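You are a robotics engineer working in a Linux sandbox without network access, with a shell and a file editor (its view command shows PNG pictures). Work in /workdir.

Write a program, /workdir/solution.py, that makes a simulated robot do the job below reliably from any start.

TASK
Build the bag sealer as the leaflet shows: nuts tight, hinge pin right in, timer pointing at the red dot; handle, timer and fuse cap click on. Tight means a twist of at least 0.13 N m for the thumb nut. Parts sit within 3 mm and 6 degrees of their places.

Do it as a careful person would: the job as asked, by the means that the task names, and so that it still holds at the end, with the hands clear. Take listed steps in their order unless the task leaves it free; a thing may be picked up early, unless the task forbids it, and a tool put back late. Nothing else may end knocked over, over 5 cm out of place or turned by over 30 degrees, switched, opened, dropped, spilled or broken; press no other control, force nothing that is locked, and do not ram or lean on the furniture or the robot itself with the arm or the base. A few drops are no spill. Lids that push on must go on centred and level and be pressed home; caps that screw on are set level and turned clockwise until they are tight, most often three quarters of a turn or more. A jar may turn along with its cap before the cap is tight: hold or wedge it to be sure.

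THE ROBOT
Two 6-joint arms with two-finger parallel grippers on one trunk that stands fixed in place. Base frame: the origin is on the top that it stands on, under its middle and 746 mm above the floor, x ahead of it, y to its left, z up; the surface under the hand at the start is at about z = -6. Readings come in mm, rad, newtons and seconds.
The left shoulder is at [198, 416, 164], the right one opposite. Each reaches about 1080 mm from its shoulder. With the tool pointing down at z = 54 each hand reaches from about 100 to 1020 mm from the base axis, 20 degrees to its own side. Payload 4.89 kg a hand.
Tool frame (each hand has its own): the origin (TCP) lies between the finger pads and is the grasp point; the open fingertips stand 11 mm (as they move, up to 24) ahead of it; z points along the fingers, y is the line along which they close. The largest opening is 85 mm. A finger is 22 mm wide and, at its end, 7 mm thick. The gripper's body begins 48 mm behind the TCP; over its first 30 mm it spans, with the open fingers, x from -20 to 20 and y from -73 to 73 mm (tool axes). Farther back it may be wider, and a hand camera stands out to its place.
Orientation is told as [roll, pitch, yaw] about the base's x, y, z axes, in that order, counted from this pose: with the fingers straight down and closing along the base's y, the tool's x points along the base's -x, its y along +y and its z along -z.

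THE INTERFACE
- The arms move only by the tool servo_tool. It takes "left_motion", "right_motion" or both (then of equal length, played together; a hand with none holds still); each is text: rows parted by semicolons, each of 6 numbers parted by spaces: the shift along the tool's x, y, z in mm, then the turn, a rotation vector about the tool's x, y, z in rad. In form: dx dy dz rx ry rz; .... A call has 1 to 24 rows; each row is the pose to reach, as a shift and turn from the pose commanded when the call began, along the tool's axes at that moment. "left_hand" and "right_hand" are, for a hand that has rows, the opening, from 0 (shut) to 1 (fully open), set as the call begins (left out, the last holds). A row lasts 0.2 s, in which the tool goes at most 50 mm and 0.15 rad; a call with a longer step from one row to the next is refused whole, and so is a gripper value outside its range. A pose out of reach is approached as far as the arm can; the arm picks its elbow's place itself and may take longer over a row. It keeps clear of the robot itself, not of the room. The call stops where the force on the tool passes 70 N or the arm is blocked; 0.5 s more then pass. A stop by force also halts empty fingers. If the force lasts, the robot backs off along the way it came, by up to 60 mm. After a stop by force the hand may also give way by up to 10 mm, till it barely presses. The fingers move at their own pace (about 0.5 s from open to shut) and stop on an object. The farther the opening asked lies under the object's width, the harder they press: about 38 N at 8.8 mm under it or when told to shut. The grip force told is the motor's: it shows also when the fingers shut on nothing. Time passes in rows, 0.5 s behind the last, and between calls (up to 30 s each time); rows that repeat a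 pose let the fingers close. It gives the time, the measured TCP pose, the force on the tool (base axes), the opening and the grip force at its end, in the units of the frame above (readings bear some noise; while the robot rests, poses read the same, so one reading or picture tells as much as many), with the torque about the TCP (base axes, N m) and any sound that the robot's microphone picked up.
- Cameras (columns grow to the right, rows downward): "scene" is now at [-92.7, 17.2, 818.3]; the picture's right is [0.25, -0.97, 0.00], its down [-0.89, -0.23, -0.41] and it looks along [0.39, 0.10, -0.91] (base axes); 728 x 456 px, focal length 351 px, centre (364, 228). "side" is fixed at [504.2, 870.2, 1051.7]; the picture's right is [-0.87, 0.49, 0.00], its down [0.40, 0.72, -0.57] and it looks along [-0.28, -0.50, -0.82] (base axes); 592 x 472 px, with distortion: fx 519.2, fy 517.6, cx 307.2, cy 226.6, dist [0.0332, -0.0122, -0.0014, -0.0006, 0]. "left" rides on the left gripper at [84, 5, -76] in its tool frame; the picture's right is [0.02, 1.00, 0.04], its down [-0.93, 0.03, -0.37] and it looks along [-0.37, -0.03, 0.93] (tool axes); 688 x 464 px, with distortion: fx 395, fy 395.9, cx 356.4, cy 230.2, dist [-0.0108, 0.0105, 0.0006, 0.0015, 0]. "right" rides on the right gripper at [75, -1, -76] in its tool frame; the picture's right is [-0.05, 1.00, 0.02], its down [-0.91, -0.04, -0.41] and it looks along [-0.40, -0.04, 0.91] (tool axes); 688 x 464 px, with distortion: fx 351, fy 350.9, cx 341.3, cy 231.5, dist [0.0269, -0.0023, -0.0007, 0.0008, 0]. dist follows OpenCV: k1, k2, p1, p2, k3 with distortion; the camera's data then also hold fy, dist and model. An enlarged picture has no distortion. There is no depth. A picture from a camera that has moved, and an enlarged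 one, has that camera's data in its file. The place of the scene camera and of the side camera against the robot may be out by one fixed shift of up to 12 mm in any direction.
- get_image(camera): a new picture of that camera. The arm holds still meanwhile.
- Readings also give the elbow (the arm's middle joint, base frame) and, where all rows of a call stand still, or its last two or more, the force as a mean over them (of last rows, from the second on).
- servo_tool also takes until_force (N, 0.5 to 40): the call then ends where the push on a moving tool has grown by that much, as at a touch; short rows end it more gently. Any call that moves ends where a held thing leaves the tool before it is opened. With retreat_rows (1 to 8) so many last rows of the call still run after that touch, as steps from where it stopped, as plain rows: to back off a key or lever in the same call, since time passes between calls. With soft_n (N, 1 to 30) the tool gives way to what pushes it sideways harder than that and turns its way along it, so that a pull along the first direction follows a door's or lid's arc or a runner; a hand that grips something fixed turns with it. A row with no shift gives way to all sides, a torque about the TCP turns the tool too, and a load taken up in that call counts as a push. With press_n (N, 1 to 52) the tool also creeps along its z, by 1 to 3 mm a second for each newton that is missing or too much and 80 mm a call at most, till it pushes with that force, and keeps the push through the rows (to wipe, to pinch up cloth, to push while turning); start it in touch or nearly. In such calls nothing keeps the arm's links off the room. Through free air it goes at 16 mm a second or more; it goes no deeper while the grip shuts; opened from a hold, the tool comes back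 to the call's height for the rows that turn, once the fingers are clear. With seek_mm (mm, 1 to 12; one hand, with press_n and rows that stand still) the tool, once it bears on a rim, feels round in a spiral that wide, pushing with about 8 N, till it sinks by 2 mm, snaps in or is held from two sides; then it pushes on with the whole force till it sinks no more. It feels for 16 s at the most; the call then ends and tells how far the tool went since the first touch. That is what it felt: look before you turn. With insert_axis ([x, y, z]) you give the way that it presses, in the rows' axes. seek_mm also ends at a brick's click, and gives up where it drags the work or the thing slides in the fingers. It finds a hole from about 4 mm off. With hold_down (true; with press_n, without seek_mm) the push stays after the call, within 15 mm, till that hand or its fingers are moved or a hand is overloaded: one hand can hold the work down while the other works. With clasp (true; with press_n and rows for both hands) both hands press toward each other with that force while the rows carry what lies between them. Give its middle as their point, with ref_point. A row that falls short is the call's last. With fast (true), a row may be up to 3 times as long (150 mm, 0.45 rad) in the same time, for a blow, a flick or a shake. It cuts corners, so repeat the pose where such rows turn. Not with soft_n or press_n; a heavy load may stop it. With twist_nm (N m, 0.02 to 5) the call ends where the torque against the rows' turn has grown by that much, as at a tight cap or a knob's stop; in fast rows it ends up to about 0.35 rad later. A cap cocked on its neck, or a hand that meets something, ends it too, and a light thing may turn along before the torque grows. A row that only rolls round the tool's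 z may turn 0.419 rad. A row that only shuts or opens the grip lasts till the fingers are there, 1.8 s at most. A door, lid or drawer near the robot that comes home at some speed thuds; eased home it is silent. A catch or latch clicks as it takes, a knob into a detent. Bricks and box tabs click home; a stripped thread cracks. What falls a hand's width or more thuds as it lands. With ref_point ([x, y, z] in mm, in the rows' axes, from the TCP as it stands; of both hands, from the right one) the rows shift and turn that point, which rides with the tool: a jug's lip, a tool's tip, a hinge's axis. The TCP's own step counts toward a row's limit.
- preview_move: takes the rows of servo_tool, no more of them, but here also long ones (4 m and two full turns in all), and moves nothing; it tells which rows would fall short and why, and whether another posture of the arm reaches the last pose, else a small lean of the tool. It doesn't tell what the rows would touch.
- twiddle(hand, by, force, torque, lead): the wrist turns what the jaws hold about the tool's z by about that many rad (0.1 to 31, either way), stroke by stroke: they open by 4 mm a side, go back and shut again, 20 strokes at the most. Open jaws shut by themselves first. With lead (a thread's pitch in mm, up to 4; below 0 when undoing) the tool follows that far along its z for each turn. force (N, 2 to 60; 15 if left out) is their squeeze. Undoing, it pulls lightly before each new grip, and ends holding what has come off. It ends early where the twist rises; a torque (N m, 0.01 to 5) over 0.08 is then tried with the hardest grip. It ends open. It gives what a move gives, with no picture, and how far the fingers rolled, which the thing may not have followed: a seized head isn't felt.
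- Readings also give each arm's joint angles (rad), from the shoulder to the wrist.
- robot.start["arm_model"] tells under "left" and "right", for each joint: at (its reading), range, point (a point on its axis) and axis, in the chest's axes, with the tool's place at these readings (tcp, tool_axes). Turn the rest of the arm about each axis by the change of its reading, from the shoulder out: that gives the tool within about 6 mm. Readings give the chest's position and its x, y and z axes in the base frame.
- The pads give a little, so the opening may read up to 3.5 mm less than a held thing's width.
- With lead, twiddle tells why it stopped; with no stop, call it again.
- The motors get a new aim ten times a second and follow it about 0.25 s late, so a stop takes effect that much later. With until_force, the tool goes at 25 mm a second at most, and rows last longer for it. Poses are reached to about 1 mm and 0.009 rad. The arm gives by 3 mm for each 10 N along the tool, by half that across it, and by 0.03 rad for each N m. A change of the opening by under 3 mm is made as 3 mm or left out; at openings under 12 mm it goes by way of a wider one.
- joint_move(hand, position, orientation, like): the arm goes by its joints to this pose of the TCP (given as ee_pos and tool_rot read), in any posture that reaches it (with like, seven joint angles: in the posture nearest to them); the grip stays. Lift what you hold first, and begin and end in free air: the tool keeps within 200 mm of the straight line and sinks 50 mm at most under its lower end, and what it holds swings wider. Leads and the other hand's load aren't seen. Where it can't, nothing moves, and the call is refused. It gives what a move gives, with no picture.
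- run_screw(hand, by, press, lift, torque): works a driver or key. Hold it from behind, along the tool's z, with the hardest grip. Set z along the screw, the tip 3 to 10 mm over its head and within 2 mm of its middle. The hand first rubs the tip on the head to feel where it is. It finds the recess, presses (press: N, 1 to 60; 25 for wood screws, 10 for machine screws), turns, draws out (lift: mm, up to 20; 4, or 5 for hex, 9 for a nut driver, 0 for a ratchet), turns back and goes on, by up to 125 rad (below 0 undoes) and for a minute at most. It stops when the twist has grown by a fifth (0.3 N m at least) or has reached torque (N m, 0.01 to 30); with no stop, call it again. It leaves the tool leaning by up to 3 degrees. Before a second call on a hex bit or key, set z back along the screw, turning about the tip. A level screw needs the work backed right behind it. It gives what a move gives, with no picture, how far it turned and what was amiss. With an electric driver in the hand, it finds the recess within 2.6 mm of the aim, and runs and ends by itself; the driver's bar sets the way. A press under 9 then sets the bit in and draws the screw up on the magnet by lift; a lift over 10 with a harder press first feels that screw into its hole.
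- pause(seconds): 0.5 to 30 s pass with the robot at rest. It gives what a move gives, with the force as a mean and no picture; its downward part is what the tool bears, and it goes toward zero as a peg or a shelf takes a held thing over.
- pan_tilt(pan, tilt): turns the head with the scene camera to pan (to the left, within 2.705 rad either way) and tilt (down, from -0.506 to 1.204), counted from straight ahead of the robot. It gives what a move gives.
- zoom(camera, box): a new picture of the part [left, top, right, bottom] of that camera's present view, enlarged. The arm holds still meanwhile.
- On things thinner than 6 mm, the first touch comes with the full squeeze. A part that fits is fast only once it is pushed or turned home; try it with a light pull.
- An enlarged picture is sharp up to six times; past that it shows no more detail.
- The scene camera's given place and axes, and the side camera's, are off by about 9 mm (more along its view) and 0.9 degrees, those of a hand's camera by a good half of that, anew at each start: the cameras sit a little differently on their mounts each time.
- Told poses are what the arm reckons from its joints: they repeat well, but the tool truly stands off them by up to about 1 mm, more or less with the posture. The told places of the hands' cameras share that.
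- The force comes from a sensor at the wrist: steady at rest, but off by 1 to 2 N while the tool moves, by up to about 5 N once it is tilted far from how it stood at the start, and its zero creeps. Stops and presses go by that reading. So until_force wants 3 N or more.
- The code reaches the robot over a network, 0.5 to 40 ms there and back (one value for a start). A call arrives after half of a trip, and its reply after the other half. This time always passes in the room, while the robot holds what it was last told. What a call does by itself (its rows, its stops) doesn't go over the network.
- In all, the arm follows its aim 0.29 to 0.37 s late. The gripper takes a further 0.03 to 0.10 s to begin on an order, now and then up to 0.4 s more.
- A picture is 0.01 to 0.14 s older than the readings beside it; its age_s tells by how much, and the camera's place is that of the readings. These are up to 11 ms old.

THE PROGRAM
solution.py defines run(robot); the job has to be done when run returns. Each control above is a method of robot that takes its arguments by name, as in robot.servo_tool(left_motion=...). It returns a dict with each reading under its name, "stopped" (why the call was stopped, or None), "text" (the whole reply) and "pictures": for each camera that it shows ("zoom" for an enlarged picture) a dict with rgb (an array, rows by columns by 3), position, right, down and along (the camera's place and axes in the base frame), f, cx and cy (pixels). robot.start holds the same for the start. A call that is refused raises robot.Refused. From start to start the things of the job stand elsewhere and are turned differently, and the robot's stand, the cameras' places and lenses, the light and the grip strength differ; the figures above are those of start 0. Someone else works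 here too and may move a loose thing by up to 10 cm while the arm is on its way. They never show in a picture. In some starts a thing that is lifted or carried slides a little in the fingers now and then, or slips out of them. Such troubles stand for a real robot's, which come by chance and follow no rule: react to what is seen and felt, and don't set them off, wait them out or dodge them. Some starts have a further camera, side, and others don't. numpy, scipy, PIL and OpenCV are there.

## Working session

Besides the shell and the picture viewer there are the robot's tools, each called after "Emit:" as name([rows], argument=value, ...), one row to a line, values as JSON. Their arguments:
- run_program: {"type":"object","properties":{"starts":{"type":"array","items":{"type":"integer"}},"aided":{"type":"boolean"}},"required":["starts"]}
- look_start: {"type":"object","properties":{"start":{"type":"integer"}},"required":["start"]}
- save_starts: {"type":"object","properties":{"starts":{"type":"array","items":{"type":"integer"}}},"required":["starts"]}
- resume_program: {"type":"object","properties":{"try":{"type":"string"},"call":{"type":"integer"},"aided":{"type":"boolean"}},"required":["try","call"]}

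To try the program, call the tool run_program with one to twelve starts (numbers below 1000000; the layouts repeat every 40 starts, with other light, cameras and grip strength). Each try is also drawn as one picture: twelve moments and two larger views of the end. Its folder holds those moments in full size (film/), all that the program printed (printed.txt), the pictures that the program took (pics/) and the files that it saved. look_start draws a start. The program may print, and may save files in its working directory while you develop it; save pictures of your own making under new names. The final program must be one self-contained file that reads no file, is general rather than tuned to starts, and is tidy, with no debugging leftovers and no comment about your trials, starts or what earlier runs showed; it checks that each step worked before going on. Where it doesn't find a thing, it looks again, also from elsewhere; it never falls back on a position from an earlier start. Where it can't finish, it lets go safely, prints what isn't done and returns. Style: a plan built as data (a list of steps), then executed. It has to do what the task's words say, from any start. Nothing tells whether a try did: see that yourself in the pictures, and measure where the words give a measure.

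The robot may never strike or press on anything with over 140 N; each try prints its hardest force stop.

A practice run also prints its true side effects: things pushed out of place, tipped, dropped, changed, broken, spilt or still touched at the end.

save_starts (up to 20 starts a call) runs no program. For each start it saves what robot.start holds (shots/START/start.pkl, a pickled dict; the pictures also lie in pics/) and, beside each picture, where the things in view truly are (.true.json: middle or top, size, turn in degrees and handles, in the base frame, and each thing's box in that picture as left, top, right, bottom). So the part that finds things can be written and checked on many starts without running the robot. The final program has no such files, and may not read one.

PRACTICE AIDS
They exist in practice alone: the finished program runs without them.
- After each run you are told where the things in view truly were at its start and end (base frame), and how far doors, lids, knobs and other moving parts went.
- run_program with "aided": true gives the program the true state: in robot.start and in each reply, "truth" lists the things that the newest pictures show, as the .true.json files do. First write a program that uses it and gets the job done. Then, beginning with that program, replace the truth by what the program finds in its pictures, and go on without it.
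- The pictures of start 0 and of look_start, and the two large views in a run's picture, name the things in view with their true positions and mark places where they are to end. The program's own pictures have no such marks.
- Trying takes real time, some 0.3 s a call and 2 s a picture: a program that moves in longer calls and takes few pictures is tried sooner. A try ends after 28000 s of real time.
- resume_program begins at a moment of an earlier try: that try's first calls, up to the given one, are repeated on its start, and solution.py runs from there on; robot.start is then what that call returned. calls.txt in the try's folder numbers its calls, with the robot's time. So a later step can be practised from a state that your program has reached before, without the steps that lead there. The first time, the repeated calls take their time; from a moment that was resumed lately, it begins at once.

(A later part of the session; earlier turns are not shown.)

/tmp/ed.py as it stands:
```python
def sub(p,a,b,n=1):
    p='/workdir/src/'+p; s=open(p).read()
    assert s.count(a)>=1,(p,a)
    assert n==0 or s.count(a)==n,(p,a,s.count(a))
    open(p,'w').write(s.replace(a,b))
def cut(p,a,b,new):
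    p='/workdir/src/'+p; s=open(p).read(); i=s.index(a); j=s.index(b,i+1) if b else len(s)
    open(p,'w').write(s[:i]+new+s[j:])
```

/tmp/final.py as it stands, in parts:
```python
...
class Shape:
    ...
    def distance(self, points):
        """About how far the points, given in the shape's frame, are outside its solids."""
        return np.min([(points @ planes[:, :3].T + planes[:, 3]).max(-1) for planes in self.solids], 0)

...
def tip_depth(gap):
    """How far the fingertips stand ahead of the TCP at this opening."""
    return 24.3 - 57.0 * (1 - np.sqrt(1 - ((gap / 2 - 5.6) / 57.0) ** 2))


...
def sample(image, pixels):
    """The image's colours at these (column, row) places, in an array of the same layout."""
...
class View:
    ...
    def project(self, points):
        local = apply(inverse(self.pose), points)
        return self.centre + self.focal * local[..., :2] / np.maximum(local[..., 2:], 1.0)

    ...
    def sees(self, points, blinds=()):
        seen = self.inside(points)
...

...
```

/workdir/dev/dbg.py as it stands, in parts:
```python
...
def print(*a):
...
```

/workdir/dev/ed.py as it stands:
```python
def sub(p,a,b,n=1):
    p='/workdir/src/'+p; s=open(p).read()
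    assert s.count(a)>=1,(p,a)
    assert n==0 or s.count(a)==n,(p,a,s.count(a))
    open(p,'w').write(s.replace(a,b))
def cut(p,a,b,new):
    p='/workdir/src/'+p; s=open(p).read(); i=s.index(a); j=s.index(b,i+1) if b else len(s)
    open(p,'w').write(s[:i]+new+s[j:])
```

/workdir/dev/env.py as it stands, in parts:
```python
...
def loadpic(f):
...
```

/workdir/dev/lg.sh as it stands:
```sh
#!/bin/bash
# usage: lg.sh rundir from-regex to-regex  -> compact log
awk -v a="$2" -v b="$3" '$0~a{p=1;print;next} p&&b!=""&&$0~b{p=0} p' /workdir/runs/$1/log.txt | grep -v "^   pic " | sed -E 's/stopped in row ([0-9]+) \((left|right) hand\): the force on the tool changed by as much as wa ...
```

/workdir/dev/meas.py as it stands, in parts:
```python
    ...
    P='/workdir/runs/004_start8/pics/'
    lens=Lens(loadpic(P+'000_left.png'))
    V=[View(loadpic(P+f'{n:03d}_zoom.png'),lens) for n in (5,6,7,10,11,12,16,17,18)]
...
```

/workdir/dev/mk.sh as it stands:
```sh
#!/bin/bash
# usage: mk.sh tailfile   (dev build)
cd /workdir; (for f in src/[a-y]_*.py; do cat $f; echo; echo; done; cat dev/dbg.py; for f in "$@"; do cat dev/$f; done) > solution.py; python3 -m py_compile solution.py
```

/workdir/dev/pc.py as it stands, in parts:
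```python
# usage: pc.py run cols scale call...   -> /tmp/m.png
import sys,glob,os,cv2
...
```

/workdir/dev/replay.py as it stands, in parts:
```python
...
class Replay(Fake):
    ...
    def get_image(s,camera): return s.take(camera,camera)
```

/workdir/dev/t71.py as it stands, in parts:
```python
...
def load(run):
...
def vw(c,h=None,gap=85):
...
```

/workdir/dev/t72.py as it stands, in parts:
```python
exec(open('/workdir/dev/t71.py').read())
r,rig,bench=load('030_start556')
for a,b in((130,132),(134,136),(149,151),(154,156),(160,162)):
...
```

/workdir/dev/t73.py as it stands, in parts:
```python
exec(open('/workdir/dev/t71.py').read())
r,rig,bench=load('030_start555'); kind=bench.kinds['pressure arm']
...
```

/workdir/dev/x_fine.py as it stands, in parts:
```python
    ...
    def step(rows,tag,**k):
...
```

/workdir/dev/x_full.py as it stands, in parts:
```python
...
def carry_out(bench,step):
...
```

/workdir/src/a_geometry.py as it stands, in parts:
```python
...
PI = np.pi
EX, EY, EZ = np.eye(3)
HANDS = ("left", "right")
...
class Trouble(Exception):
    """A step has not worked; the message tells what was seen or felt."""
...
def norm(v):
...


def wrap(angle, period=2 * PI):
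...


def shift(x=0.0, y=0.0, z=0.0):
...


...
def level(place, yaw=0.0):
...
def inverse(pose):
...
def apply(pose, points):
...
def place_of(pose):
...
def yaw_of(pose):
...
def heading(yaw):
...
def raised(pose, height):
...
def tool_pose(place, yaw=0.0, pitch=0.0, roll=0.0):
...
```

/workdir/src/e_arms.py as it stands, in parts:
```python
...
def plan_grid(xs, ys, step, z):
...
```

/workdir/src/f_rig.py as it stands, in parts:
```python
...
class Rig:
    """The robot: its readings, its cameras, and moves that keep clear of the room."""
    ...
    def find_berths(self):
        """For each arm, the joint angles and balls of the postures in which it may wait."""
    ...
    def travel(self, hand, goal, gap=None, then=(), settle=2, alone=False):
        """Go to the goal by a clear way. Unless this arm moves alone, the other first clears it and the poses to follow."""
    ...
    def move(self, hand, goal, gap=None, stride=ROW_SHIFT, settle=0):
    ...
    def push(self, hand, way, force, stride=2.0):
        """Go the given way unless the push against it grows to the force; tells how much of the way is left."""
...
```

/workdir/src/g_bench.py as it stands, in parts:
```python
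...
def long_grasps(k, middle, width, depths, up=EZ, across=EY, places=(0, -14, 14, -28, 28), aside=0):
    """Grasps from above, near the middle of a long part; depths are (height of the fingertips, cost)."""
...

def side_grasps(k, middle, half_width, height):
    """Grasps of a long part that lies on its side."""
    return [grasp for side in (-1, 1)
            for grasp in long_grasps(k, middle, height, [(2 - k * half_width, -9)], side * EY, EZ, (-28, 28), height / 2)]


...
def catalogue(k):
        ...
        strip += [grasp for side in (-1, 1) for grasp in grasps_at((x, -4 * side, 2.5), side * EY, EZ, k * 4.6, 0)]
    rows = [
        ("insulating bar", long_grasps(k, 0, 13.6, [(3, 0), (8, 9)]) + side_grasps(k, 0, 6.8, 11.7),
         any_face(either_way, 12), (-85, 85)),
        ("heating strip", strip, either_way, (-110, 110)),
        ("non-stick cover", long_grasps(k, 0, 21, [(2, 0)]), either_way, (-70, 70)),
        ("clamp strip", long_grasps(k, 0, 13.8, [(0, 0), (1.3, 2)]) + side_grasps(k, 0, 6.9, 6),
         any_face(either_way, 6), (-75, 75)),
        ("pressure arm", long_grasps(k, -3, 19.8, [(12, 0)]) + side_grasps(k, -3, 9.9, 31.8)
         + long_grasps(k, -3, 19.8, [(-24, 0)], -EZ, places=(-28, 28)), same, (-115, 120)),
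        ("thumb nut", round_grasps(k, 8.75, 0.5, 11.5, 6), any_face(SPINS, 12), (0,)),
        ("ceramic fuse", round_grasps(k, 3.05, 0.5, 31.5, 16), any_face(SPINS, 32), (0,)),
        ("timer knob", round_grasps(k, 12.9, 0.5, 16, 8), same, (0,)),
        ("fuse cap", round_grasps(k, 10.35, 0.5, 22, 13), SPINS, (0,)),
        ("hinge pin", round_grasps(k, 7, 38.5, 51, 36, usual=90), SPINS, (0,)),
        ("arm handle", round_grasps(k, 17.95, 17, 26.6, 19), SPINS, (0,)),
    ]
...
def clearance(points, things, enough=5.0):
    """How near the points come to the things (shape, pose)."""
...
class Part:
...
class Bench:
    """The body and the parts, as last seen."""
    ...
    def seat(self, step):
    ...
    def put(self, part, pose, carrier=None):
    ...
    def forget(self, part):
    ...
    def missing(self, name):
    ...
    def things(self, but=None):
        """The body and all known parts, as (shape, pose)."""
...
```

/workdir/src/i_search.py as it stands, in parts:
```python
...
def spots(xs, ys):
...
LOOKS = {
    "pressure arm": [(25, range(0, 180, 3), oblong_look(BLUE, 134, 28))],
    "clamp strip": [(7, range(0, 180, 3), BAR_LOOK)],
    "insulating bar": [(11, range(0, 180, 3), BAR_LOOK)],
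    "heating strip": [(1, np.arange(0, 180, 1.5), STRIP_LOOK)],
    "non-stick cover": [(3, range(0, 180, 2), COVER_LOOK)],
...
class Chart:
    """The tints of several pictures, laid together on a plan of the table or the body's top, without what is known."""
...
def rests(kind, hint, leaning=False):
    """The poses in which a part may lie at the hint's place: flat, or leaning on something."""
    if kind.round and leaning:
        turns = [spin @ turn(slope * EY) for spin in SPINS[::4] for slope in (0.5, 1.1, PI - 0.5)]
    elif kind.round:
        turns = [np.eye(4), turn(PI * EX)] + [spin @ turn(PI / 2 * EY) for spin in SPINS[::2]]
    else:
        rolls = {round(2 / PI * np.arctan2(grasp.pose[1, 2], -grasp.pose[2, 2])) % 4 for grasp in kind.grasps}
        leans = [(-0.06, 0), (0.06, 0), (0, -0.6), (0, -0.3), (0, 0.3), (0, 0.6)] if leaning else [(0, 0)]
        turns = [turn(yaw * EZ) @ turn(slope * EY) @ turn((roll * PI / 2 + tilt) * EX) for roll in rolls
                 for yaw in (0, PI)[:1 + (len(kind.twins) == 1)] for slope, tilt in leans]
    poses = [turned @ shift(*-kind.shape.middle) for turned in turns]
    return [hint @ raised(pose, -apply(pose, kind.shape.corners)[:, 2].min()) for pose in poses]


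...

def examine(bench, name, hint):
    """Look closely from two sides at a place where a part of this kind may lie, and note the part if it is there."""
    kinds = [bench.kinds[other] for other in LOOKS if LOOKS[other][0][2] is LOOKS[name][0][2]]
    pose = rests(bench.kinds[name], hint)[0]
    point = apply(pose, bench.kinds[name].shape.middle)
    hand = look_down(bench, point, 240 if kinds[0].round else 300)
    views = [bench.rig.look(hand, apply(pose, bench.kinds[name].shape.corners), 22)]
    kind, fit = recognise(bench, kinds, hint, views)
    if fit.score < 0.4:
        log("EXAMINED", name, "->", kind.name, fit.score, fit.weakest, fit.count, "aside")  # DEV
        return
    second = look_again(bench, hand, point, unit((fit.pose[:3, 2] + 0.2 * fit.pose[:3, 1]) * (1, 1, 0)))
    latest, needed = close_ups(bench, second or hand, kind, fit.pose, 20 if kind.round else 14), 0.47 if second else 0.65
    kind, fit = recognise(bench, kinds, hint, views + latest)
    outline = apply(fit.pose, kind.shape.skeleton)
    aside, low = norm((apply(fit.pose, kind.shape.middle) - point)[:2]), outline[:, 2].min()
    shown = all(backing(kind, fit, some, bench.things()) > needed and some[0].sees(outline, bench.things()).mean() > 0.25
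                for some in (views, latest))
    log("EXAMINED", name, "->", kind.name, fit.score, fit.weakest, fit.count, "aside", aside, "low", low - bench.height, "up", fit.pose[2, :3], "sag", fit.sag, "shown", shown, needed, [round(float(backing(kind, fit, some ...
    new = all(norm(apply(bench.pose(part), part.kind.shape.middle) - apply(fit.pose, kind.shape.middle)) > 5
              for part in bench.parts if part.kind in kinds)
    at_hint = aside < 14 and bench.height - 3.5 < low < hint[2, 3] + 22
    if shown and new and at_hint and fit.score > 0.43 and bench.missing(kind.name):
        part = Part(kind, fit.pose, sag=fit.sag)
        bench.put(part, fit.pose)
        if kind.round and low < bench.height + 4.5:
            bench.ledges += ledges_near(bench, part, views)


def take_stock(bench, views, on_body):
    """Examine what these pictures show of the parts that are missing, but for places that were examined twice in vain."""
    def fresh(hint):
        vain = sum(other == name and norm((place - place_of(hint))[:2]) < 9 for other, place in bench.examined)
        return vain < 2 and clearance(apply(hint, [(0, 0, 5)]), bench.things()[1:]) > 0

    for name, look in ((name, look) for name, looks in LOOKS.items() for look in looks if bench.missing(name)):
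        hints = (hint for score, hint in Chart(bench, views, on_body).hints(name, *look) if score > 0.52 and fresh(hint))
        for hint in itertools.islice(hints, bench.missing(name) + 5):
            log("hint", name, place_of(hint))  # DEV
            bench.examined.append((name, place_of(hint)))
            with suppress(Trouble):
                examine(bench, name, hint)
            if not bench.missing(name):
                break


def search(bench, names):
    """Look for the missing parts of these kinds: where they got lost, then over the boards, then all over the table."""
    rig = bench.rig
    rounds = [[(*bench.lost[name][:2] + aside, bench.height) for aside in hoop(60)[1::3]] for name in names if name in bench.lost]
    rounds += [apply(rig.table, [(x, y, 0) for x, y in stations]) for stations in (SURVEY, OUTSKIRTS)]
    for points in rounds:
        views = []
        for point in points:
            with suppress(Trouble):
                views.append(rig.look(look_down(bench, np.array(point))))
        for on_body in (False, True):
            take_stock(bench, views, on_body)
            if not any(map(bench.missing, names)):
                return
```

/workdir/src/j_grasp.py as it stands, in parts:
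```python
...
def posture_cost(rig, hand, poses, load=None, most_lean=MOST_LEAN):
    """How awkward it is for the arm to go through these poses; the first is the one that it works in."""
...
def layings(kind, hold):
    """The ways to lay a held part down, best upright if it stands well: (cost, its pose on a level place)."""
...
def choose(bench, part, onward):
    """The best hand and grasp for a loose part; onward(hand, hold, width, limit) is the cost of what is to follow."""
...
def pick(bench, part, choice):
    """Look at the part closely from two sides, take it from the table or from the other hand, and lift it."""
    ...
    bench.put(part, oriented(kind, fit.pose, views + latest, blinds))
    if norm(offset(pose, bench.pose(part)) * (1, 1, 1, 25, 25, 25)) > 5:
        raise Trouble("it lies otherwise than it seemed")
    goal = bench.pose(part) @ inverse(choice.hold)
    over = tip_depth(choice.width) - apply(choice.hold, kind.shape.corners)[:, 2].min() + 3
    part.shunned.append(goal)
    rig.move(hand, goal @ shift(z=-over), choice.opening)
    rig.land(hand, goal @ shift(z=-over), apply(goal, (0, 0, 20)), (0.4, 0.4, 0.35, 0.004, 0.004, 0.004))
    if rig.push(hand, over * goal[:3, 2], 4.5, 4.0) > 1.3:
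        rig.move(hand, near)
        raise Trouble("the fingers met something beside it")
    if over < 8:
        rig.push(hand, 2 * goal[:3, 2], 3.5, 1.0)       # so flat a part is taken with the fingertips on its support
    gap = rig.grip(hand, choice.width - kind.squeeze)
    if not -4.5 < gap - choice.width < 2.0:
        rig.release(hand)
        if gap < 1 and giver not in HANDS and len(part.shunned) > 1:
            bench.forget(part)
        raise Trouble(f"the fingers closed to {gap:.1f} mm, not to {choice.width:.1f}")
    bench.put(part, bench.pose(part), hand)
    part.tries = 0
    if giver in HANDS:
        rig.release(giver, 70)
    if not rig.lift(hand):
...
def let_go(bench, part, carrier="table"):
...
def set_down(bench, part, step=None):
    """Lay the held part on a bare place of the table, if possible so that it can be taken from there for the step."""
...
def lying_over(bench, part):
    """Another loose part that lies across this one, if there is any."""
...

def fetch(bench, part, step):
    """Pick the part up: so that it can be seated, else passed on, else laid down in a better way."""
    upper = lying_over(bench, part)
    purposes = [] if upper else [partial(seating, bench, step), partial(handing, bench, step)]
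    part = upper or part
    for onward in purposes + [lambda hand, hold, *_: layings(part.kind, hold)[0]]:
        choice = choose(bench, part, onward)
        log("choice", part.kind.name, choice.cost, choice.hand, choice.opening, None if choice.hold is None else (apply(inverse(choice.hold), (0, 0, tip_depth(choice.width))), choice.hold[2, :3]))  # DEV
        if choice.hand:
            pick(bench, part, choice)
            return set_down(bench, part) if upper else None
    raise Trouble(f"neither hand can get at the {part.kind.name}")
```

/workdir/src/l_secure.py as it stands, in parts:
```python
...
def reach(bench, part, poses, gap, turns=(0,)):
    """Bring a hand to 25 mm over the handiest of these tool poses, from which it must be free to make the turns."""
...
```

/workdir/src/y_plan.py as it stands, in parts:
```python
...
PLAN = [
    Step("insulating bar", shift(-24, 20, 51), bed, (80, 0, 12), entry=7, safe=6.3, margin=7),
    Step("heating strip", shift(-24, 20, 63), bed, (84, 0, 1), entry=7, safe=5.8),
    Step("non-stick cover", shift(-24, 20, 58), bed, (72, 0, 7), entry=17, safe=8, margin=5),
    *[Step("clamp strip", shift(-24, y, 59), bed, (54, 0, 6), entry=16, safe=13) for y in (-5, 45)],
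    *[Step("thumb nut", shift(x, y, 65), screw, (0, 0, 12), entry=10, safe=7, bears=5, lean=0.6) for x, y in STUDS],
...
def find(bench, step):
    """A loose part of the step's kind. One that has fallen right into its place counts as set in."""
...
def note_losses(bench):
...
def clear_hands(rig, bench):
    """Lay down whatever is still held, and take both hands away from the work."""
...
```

```bash
cd /workdir/dev; python3 - <<'E'
from ed import *
sub('i_search.py','''        leans = [(-0.06, 0), (0.06, 0), (0, -0.6), (0, -0.3), (0, 0.3), (0, 0.6)] if leaning else [(0, 0)]
''','''        leans = [(-0.06, 0), (0.06, 0), *spots(0, (-0.65, -0.4, -0.15, 0.15, 0.4, 0.65))] if leaning else [(0, 0)]
''')
sub('i_search.py','''def examine(bench, name, hint):
    """Look closely from two sides at a place where a part of this kind may lie, and note the part if it is there."""''','''def examine(bench, name, hint, least=0.43):
    """Look closely from two sides at a place where a part of this kind may lie; note the part if it fits so well at least."""''')
sub('i_search.py','at_hint and fit.score > 0.43 and','at_hint and fit.score > least and')
cut('i_search.py','def take_stock','def search','''def take_stock(bench, views, on_body):
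    """Examine what these pictures show of the missing parts, each place twice at most; at first only a plain sight counts."""
    def visits(hint):
        return sum(other == name and norm((place - place_of(hint))[:2]) < 9 for other, place in bench.examined)

    def fresh(hint):
        return visits(hint) < 2 and clearance(apply(hint, [(0, 0, 5)]), bench.things()[1:]) > 0

    for name, look in ((name, look) for name, looks in LOOKS.items() for look in looks if bench.missing(name)):
        hints = (hint for score, hint in Chart(bench, views, on_body).hints(name, *look) if score > 0.52 and fresh(hint))
        for hint in itertools.islice(hints, bench.missing(name) + 5):
            log("hint", name, place_of(hint))  # DEV
            with suppress(Trouble):
                examine(bench, name, hint, 0.43 if visits(hint) else 0.56)
            bench.examined.append((name, place_of(hint)))
            if not bench.missing(name):
                break


''')
sub('g_bench.py','''def side_grasps(k, middle, half_width, height):
    """Grasps of a long part that lies on its side."""
    return [grasp for side in (-1, 1)
            for grasp in long_grasps(k, middle, height, [(2 - k * half_width, -9)], side * EY, EZ, (-28, 28), height / 2)]
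''','''def side_grasps(k, middle, half_width, height, lifts=(2,)):
    """Grasps of a long part that lies on its side, with the fingertips so far over its support."""
    depths = [(lift - k * half_width, lift - 11) for lift in lifts]
    return [grasp for side in (-1, 1) for grasp in long_grasps(k, middle, height, depths, side * EY, EZ, (-28, 28), height / 2)]
''')
sub('g_bench.py','side_grasps(k, -3, 9.9, 31.8)','side_grasps(k, -3, 9.9, 31.8, (2, 8))')
sub('j_grasp.py','''    if rig.push(hand, over * goal[:3, 2], 4.5, 4.0) > 1.3:
        rig.move(hand, near)
        raise Trouble("the fingers met something beside it")
    if over < 8:
''','''    if rig.push(hand, over * goal[:3, 2], 4.5, 4.0) > 1.3:
        between_tips = apply(rig.pose(hand), [(0, 0, tip_depth(choice.width) - 5)])
        if kind.round or clearance(between_tips, [(kind.shape, bench.pose(part))]) > 0:
            rig.move(hand, near)
            raise Trouble("the fingers met something beside it")
        rig.move(hand, rig.pose(hand) @ shift(z=-1.5))      # they are far enough round it to take it from here
    elif over < 8:
''')
cut('j_grasp.py','def fetch',None,'''def drag(bench, part):
    """Draw a long part sideways under the shut fingers, away from whatever it lies against."""
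    rig, pose, shape = bench.rig, bench.pose(part), part.kind.shape
    column = apply(pose, shape.middle) + np.arange(25, -10, -0.25)[:, None] * EZ
    top = column[np.argmax(shape.distance(apply(inverse(pose), column)) < 0)]
    ways = [25 * heading(yaw_of(pose) + side * PI / 2) for side in rig.dice.permutation((-1, 1))]
    way = max(ways, key=lambda way: clearance(apply(pose, shape.skeleton) + way, bench.things(but=part), 1))
    reach(bench, part, [tool_pose(top + tip_depth(0) * EZ, yaw_of(pose) + yaw) for yaw in (0, PI)], 0)
    rig.push(part.hand, -29 * EZ, 4, 2.0)
    if rig.push(part.hand, way, 9) > 10:
        rig.push(part.hand, -1.3 * way, 9)
    rig.move(part.hand, raised(rig.pose(part.hand), 40), stride=12)


def fetch(bench, part, step):
    """Pick the part up: so that it can be seated, else passed on, else laid down in a better way.

    One that cannot be got at as it seems to lie is looked for anew; a long one is first drawn aside.
    """
    upper = lying_over(bench, part)
    purposes = [] if upper else [partial(seating, bench, step), partial(handing, bench, step)]
    part = upper or part
    slides = not part.kind.round and bench.pose(part)[2, 3] < bench.height + 40
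    if not slides or len(part.shunned) < 4:
        for onward in purposes + [lambda hand, hold, *_: layings(part.kind, hold)[0]]:
            choice = choose(bench, part, onward)
            log("choice", part.kind.name, choice.cost, choice.hand, choice.opening, None if choice.hold is None else (apply(inverse(choice.hold), (0, 0, tip_depth(choice.width))), choice.hold[2, :3]))  # DEV
            if choice.hand:
                pick(bench, part, choice)
                return set_down(bench, part) if upper else None
    if slides:
        with suppress(Trouble):
            drag(bench, part)
    bench.forget(part)
    raise Trouble(f"the fingers cannot get round the {part.kind.name} as it lies")
''')
E
python3 t73.py 2>&1 | head -4; cat x_phys2.py | head -30; grep -n "shunned" ../src/*.py | cut -c1-150; cat ../runs/*/calls.txt | head -0; ls -d ../runs/*res* 2>/dev/null | head
```

```text
(869,) 0 [ 307.47 -518.9     4.05] [-0.03  0.99  0.13] -168 0.81 0.60 779 [0.81, 0.0] low -2.5 1s 40
(869,) 8 [ 309.77 -518.37    7.01] [-0.02  0.99  0.12] -168 0.76 0.49 779 [0.76, 0.0] low 1.7 1s 40
(869, 871, 872, 873) 0 [ 308.6  -518.53    3.49] [-0.01  0.99  0.13] -168 0.79 0.65 2020 [0.78, 0.81] low -0.5 15s 20
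(869, 871, 872, 873) 8 [ 308.62 -518.53    3.57] [-0.01  0.99  0.13] -168 0.79 0.65 2020 [0.79, 0.81] low -0.4 2s 20
@dataclass
class Step:
    name: str
    seat: np.ndarray
    entry: float
    margin: float = 4.0
PLAN=[Step("insulating bar",shift(-24,20,51),7,7),Step("heating strip",shift(-24,20,63),7),Step("non-stick cover",shift(-24,20,58),17,5),
 Step("clamp strip",shift(-24,-5,59),16),Step("clamp strip",shift(-24,45,59),16),*[Step("thumb nut",shift(x,y,65),10) for x,y in STUDS],
 Step("ceramic fuse",shift(-127,-44,47),28),Step("timer knob",level((-24,-39,59),PI),11.2),Step("fuse cap",shift(-127,-44,60),20),
 Step("pressure arm",shift(-4.3,20,66),27),Step("hinge pin",frame((125,41.5,87),EZ,-EY),38),Step("arm handle",shift(-115,20,98),12)]
def run(robot):
    rig=Rig(robot); G={}
    try: go(rig,robot,G)
    finally: _dump(truth=robot.start['truth'],**G)
def stub(bench,T):
    rig=bench.rig
    for t in T.values():
        n=t['name']
        if n not in bench.kinds: continue
        k=bench.kinds[n]; H={'timer knob':18,'fuse cap':24}.get(n)
        P=level(t['centre'],np.radians(t['yaw']))@shift(z=-(H*bench.scale/2 if H else k.shape.middle[2]))
        if n=='hinge pin': P=frame(t['centre'],EZ,-heading(yaw_of(rig.table)))@shift(z=-26*bench.scale)
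        p=Part(k,P); bench.put(p,P); p.odd=n!='hinge pin' and t['tilt']>5
def go(rig,robot,G):
    TAG[0]='cal'; bench=set_up(rig); G.update(body=bench.body,scale=bench.scale,table=rig.table,leaflet=rig.leaflet)
    T={}; TAG[0]='survey'; V=[]
    for x,y in SURVEY:
        try: h=look_down(bench,apply(rig.table,(x,y,0)))
        except Trouble as e: print('survey',e); h=None
        if h:
../src/g_bench.py:139:    shunned: list = field(default_factory=list)     # tool poses in which the fingers have been at it before
../src/j_grasp.py:113:            tried = sum((goal[:3, 1] @ other[:3, 1]) ** 2 * np.exp(-norm(offset(goal, other)[:3]) / 8) for other in part.shunned
../src/j_grasp.py:176:        part.shunned.append(goal)
../src/j_grasp.py:196:    part.shunned.append(goal)
../src/j_grasp.py:210:        if gap < 1 and giver not in HANDS and len(part.shunned) > 1:
../src/j_grasp.py:284:    if not slides or len(part.shunned) < 4:
```

```bash
cd /workdir/dev; python3 - <<'E'
from ed import *
sub('j_grasp.py','''            bench.forget(part)
        raise Trouble("it does not come up")
''','''            bench.forget(part)
        raise Trouble("it does not come up")
    part.shunned.clear()
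''')
sub('g_bench.py','# tool poses in which the fingers have been at it before','# tool poses in which the fingers have been at it in vain')
import json
for t in (lambda d: d if isinstance(d,list) else d.get('things',d))(json.load(open('/workdir/shots/556/pics/000_scene.true.json'))):
    if 'board' in t['name']: print(t)
import pickle,base64
S=pickle.load(open('030_start555.pkl','rb')); print([p[0] for p in S['parts']])
open('x_res555.py','w').write('''
import base64 as _b64
_S=_pickle.loads(_b64.b64decode(%r))
def set_up(rig):
    for h in HANDS: vars(rig.lenses[h]).update(_S['lenses'][h])
    rig.aims={h:rig.pose(h) for h in HANDS}
    rig.table,rig.leaflet=_S['table'],_S['leaflet']; rig.berths=rig.find_berths(); bench=Bench(rig,_S['body'],_S['scale'])
    for st in PLAN[:-3]: bench.put(Part(bench.kinds[st.name],None),bench.seat(st),'body')
    for n,l,c,sag in _S['parts']:
        if n in('hinge pin','arm handle'): bench.put(Part(bench.kinds[n],None),l,'table')
    bench.boards.append(np.array([(*place_of(l),60) for n,l,c,sag in _S['parts']]))
    bench.lost['pressure arm']=np.array([305,-530,0.])
    return bench
def _run(robot):
    pics={c:robot.get_image(camera=c) for c in('scene','left','right')}
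    class R:
        start=dict(robot.pause(seconds=0.5),pictures={c:pics[c]['pictures'][c] for c in pics})
        def __getattr__(s,k): return getattr(robot,k)
    rig=Rig(R()); bench=set_up(rig)
    for st in PLAN[-3:]:
        ok=carry_out(bench,st); print(st.name,ok)
        if not ok: break
    clear_hands(rig,bench)
'''%base64.b64encode(pickle.dumps(S)).decode())
E
./mk.sh x_full.py x_res555.py
```

```text
[]
```

Emit:
resume_program(try="030_start555", call=905)

```text
start 555: the program ran to its end; ended at 2328 s after 278 calls; force stops 0; side effects: none; picture: runs/032_start555/film.png
truly, at the start (base frame, mm): sealer body middle [297.0, -107.0, 42.0], turned -178.0 degrees; insulating bar middle [327.0, -305.0, 15.0], turned -176.0 degrees; heating strip middle [391.0, 89.0, 11.0], turned -6.0 degrees; non-stick cover middle [333.0, -373.0, 11.0], turned 11.0 degrees; clamp strip middle [375.0, 179.0, 12.0], turned -168.0 degrees; clamp strip middle [385.0, 135.0, 12.0], turned -175.0 degrees; ceramic fuse middle [350.0, 235.0, 16.0], turned 63.0 degrees; pressure arm middle [303.0, -546.0, 2.0], turned -165.0 degrees; hinge pin middle [503.0, 226.0, 8.0], turned -82.0 degrees; thumb nut middle [246.0, 228.0, 7.0], turned -27.0 degrees; thumb nut middle [228.0, 274.0, 7.0], turned -7.0 degrees; thumb nut middle [277.0, 268.0, 7.0], turned 59.0 degrees; thumb nut middle [374.0, 331.0, -2.0], turned 73.0 degrees; fuse cap middle [499.0, 121.0, 13.0], turned 148.0 degrees; timer knob middle [398.0, 287.0, 10.0], turned 70.0 degrees; arm handle middle [443.0, 337.0, 8.0], turned 47.0 degrees
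truly, at the end (base frame, mm): sealer body middle [297.0, -107.0, 42.0], turned -178.0 degrees; insulating bar middle [321.0, -125.0, 47.0], turned -178.0 degrees; heating strip middle [321.0, -125.0, 55.0], turned 2.0 degrees; non-stick cover middle [322.0, -125.0, 52.0], turned 2.0 degrees; clamp strip middle [322.0, -149.0, 52.0], turned -178.0 degrees; clamp strip middle [320.0, -102.0, 52.0], turned -178.0 degrees; ceramic fuse middle [418.0, -61.0, 63.0], turned 62.0 degrees; pressure arm middle [302.0, -126.0, 77.0], turned -178.0 degrees; hinge pin middle [178.0, -125.0, 76.0], turned -179.0 degrees; thumb nut middle [387.0, -99.0, 61.0], turned 175.0 degrees; thumb nut middle [253.0, -103.0, 61.0], turned -168.0 degrees; thumb nut middle [255.0, -151.0, 61.0], turned -84.0 degrees; thumb nut middle [389.0, -147.0, 61.0], turned -180.0 degrees; fuse cap middle [418.0, -60.0, 71.0], turned 101.0 degrees; timer knob middle [319.0, -69.0, 58.0], turned -177.0 degrees; arm handle middle [408.0, -123.0, 102.0], turned 15.0 degrees
pressure arm: the fingers cannot get round the pressure arm as it lies
pressure arm True
hinge pin True
arm handle True
```

```bash
cd /workdir; W=170 dev/lg.sh 032_start555 "^EXAMINED" "^handing" | grep -v rivals | awk '/EXAM|choice|PRINT|pick fit|ledge/ || /until_force|gap=-?0/' | head -30; python3 - <<'E'
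import json
d=json.load(open('/workdir/shots/556/pics/000_scene.true.json'))
print(type(d), [t['name'] for t in d] if isinstance(d,list) else d.keys())
import glob
for f in glob.glob('/workdir/shots/55*/pics/*.true.json')+glob.glob('/workdir/shots/18/pics/*.true.json'):
    for t in json.load(open(f)):
        if 'board' in t['name']: print(f[15:],t)
E
```

```text
EXAMINED pressure arm -> pressure arm 0.789 0.591 1908 aside 3.833 low -0.05 up [-0.    0.9   0.44] sag 0.0 shown True 0.47 [0.73, 0.84]
EXAMINED arm handle -> arm handle 0.239 0.022 406 aside
EXAMINED arm handle -> arm handle 0.157 0.091 287 aside
EXAMINED arm handle -> arm handle 0.326 0.012 367 aside
EXAMINED arm handle -> arm handle 0.138 0.019 724 aside 4.568 low 19.1 up [-0.27  0.    0.96] sag 0.0 shown False 0.47 [0.19, 0.1]
EXAMINED arm handle -> arm handle 0.155 0.034 334 aside
EXAMINED arm handle -> arm handle 0.336 0.014 407 aside
EXAMINED hinge pin -> hinge pin 0.119 0.027 194 aside
EXAMINED hinge pin -> hinge pin 0.162 0.024 182 aside
EXAMINED hinge pin -> hinge pin 0.344 0.083 204 aside
EXAMINED hinge pin -> hinge pin 0.235 0.027 203 aside
choice pressure arm 500.0 None 0 None
choice pressure arm 500.0 None 0 None
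choice pressure arm 500.0 None 0 None
#38 t=1949.2 hand=0.0 r n=8 p=[309.3,-515.6,65.6] r=[-0.002,0.004,-2.95] F=[-0.9,0.2,-1.2] gap=0.0/33.2 
#39 t=1952.6 until_force=4 r n=15 p=[308.9,-515.9,42.3] r=[-0.002,0.002,-2.95] F=[-0.3,-0.4,-0.9] gap=0.0/32.7 STOP14
#40 t=1955.8 until_force=9 r n=13 p=[304.9,-490.7,42.0] r=[-0.002,0.002,-2.95] F=[-0.3,-0.6,-1.3] gap=0.0/33.0 
#41 t=1957.3 r n=4 p=[304.9,-490.3,82.5] r=[-0.002,0.004,-2.95] F=[-0.4,-0.2,-2.0] gap=0.0/32.9 
PRINT pressure arm: the fingers cannot get round the pressure arm as it lies
EXAMINED pressure arm -> pressure arm 0.809 0.603 2022 aside 7.08 low -0.631 up [-0.    0.99  0.13] sag 0.0 shown True 0.47 [0.81, 0.84]
EXAMINED arm handle -> arm handle 0.149 0.034 302 aside
EXAMINED arm handle -> arm handle 0.158 0.064 305 aside
EXAMINED arm handle -> arm handle 0.327 0.015 374 aside
EXAMINED arm handle -> arm handle 0.342 0.014 408 aside
EXAMINED arm handle -> arm handle 0.19 0.016 788 aside 10.501 low 12.705 up [ 0.52 -0.11 -0.85] sag 0.0 shown False 0.47 [0.16, 0.23]
EXAMINED arm handle -> arm handle 0.255 0.035 381 aside
EXAMINED hinge pin -> hinge pin 0.202 0.015 184 aside
EXAMINED hinge pin -> hinge pin 0.365 0.077 204 aside
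EXAMINED hinge pin -> hinge pin 0.24 0.03 156 aside
EXAMINED hinge pin -> hinge pin 0.256 0.039 194 aside
<class 'dict'> dict_keys(['time_s', 'things'])Traceback (most recent call last):
  File "<stdin>", line 7, in <module>
TypeError: string indices must be integers, not 'str'
```

```bash
cd /workdir/dev; python3 - <<'E'
import json,glob
for f in glob.glob('/workdir/shots/55*/pics/*.true.json')+glob.glob('/workdir/shots/18/pics/*.true.json'):
    for t in json.load(open(f))['things']:
        if 'board' in t['name']: print(f[15:],t)
from ed import *
sub('j_grasp.py','''    rig.push(part.hand, -29 * EZ, 4, 2.0)
''','''    rig.push(part.hand, -29 * EZ, 4, 2.0)
    rig.move(part.hand, raised(rig.pose(part.hand), -2))      # the arm's give makes this a push of about 6 N
''')
E
cat truth.py | head -20; W=200 ./lg.sh 032_start555 "^PRINT" "^handing" | grep -E "^choice|^pick fit|until_force|hand=2" | head
```

```text
import json,glob,pickle,numpy as np
def truth(s):
    T={}
    for f in glob.glob(f'/workdir/shots/{s}/pics/*.true.json'):
        for t in json.load(open(f))['things']:
            T[(t['name'],tuple(t['centre']) if 'centre' in t else 0)]=t
    return list(T.values())
if __name__=='__main__':
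    from collections import defaultdict
    D=defaultdict(list)
    for s in range(40):
        for t in truth(s): D[t['name']].append((s,t))
    for n,l in D.items():
        c=np.array([t['centre'] for s,t in l]); z=np.array([t['size'] for s,t in l]); 
        print(n,len(l),'c',c.min(0),c.max(0),'size',z.min(0),z.max(0),'tilt',sorted(set(t['tilt'] for s,t in l)), set(k for s,t in l for k in t)-{'name','centre','size','yaw','tilt','foot_top_z','box'})
    for s,t in D['sealer body']:
        d=pickle.load(open(f'shots/{s}/start.pkl','rb'))
        print(s,t['centre'],t['size'],t['yaw'],t['foot_top_z'],d['left_ee_pos'],d['right_ee_pos'],[round(d['pictures'][k]['f']) for k in ('scene','left','right')],d['pictures']['left']['rgb'].shape[:2], d['chest position'])
choice pressure arm 500.0 None 0 None
choice pressure arm 29.849 right 40 (array([-30.88,  -1.51,  15.28]), array([ 0., -1.,  0.]))
pick fit 0.799 0.796 0.287 1590 [-0.26 -0.57 -0.67 -0.44  0.24  0.01] z 7.486 sag 0.0
#89 t=2042.2 until_force=4.5 r n=4 p=[340.1,-519.3,23.9] r=[-0.127,0.002,-2.953] F=[-0.4,-0.2,-1.9] gap=40.3/0.2 
#90 t=2043.7 hand=21.56 r n=3 p=[340.0,-519.2,23.9] r=[-0.127,0.002,-2.953] F=[-0.9,0.3,-1.4] gap=30.3/36.6 
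#91 t=2045.8 until_force=9 r n=5 p=[340.2,-518.7,59.7] r=[-0.131,-0.002,-2.953] F=[-0.7,-0.3,-4.0] gap=30.3/36.4 
choice hinge pin 6.09 right 22 (array([-4.83,  1.29, 48.  ]), array([-0.97,  0.26, -0.  ]))
pick fit 0.883 0.831 0.725 390 [ 0.16  0.44  0.12 -0.02  0.13 -0.1 ] z 15.652 sag 0.0
#184 t=2197.9 hand=22.0 r n=1 p=[479.9,223.3,41.0] r=[0.0,0.0,-3.014] F=[0.0,-0.4,-0.8] gap=22.6/0.0 
#190 t=2204.8 until_force=4.5 r n=4 p=[479.4,223.4,27.3] r=[0.0,0.0,-3.014] F=[0.2,0.1,-0.9] gap=22.6/0.1 
```

```bash
cd /workdir/dev; cat > t74.py <<'E'
exec(open('/workdir/dev/t71.py').read())
r,rig,bench=load('030_start556')
g=plan_grid((100,600),(-480,520),1.0,bench.height+8); tot=np.zeros((*g.shape[:2],3)); n=np.zeros(g.shape[:2])
for c in range(54,77,2):
    p=loadpic(r.pics[c]); h='left' if r.pics[c].endswith('left.png') else 'right'
    v=vw(c,h); s=v.sees(g); tot+=sample(np.float32(v.rgb),v.project(g))*s[...,None]; n+=s
im=np.uint8(tot/np.maximum(n,1)[...,None])[...,::-1].copy()
for x in range(100,600,50): cv2.putText(im,str(x),(0,x-100+4),0,0.4,(0,255,255)); im[x-100,30::10]=(255,255,255)
for y in range(-450,520,50): cv2.putText(im,str(y),(y+480-12,10),0,0.4,(0,255,255)); im[::10,y+480]=(255,255,255)
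cv2.imwrite('/tmp/m.png',im)
# edges: strongest straight line near a guess
G=np.log(tot/np.maximum(n,1)[...,None]+8); gy=norm(np.gradient(cv2.GaussianBlur(G,(0,0),1),axis=1))
for name,xs,ys in (('parts board right edge',(260,500),(130,190)),('arm board left edge',(170,400),(-190,-130))):
    X=np.arange(*xs); best=max((np.median(gy[X-100,np.rint(y+480+s*(X-X.mean())).astype(int)]),y,s) for y in np.arange(*ys,0.5) for s in np.arange(-0.3,0.3,0.004))
    print(name,X.mean(),best)
print(bench.height)
E
python3 t74.py
```

```text
parts board right edge 379.5 (np.float64(0.03540533850697956), np.float64(189.5), np.float64(-0.13999999999999985))
arm board left edge 284.5 (np.float64(0.2756629669380922), np.float64(-162.5), np.float64(-0.17599999999999988))
-2.6625863079086844
```

View /tmp/m.png

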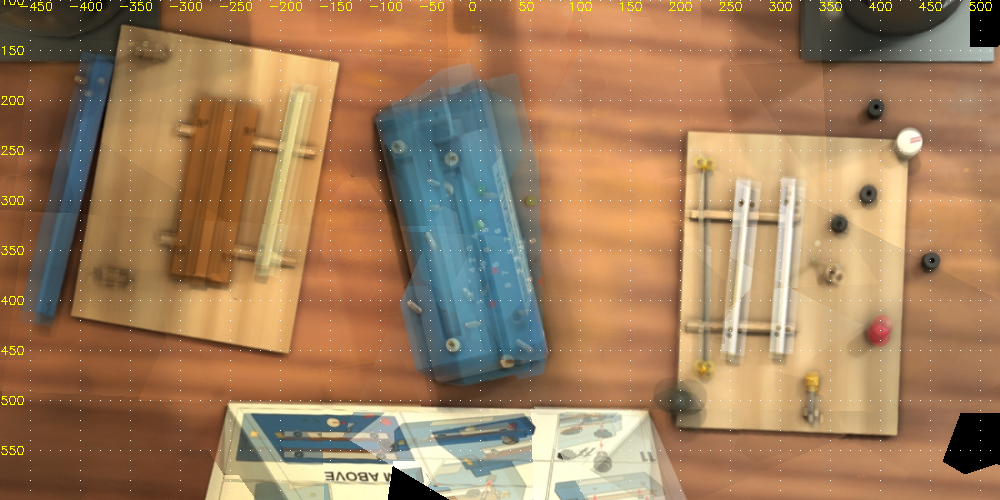

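```bash
cd /workdir/dev; cat > x_ledge.py <<'E'

_co2=carry_out
def carry_out(bench,step):
    rig=bench.rig; off=place_of(bench.body)-(335.6,-18.5,0); off[2]=0
    if norm(off)<8 and abs(wrap(yaw_of(bench.body)+2.91))<0.05 and PLAN.index(step) in (0,1,3):
        try:
            part=find(bench,step); fetch(bench,part,step); hand=part.carrier; yaw=np.arctan(-0.176)
            c=np.array([284.5,-162.5,bench.height+10])+off+heading(yaw+PI/2)*(part.kind.shape.corners[:,1].max()+1.5)
            if step.name=='heating strip': c[2]+=4
            if step.name=='insulating bar': c[2]-=2.5
            T=min((level(c,yaw+a)@inverse(part.local) for a in(0,PI)),key=lambda T:posture_cost(rig,hand,[T,raised(T,90)],rig.loads[hand]))
            rig.travel(hand,raised(T,35),then=[T]); rig.move(hand,T,stride=8,settle=2); let_go(bench,part); bench.forget(part); print('LAID',step.name)
        except Trouble as e: print('lay failed',e); note_losses(bench)
    return _co2(bench,step)
E
./mk.sh x_full.py x_ledge.py
```

```text
(no output)
```

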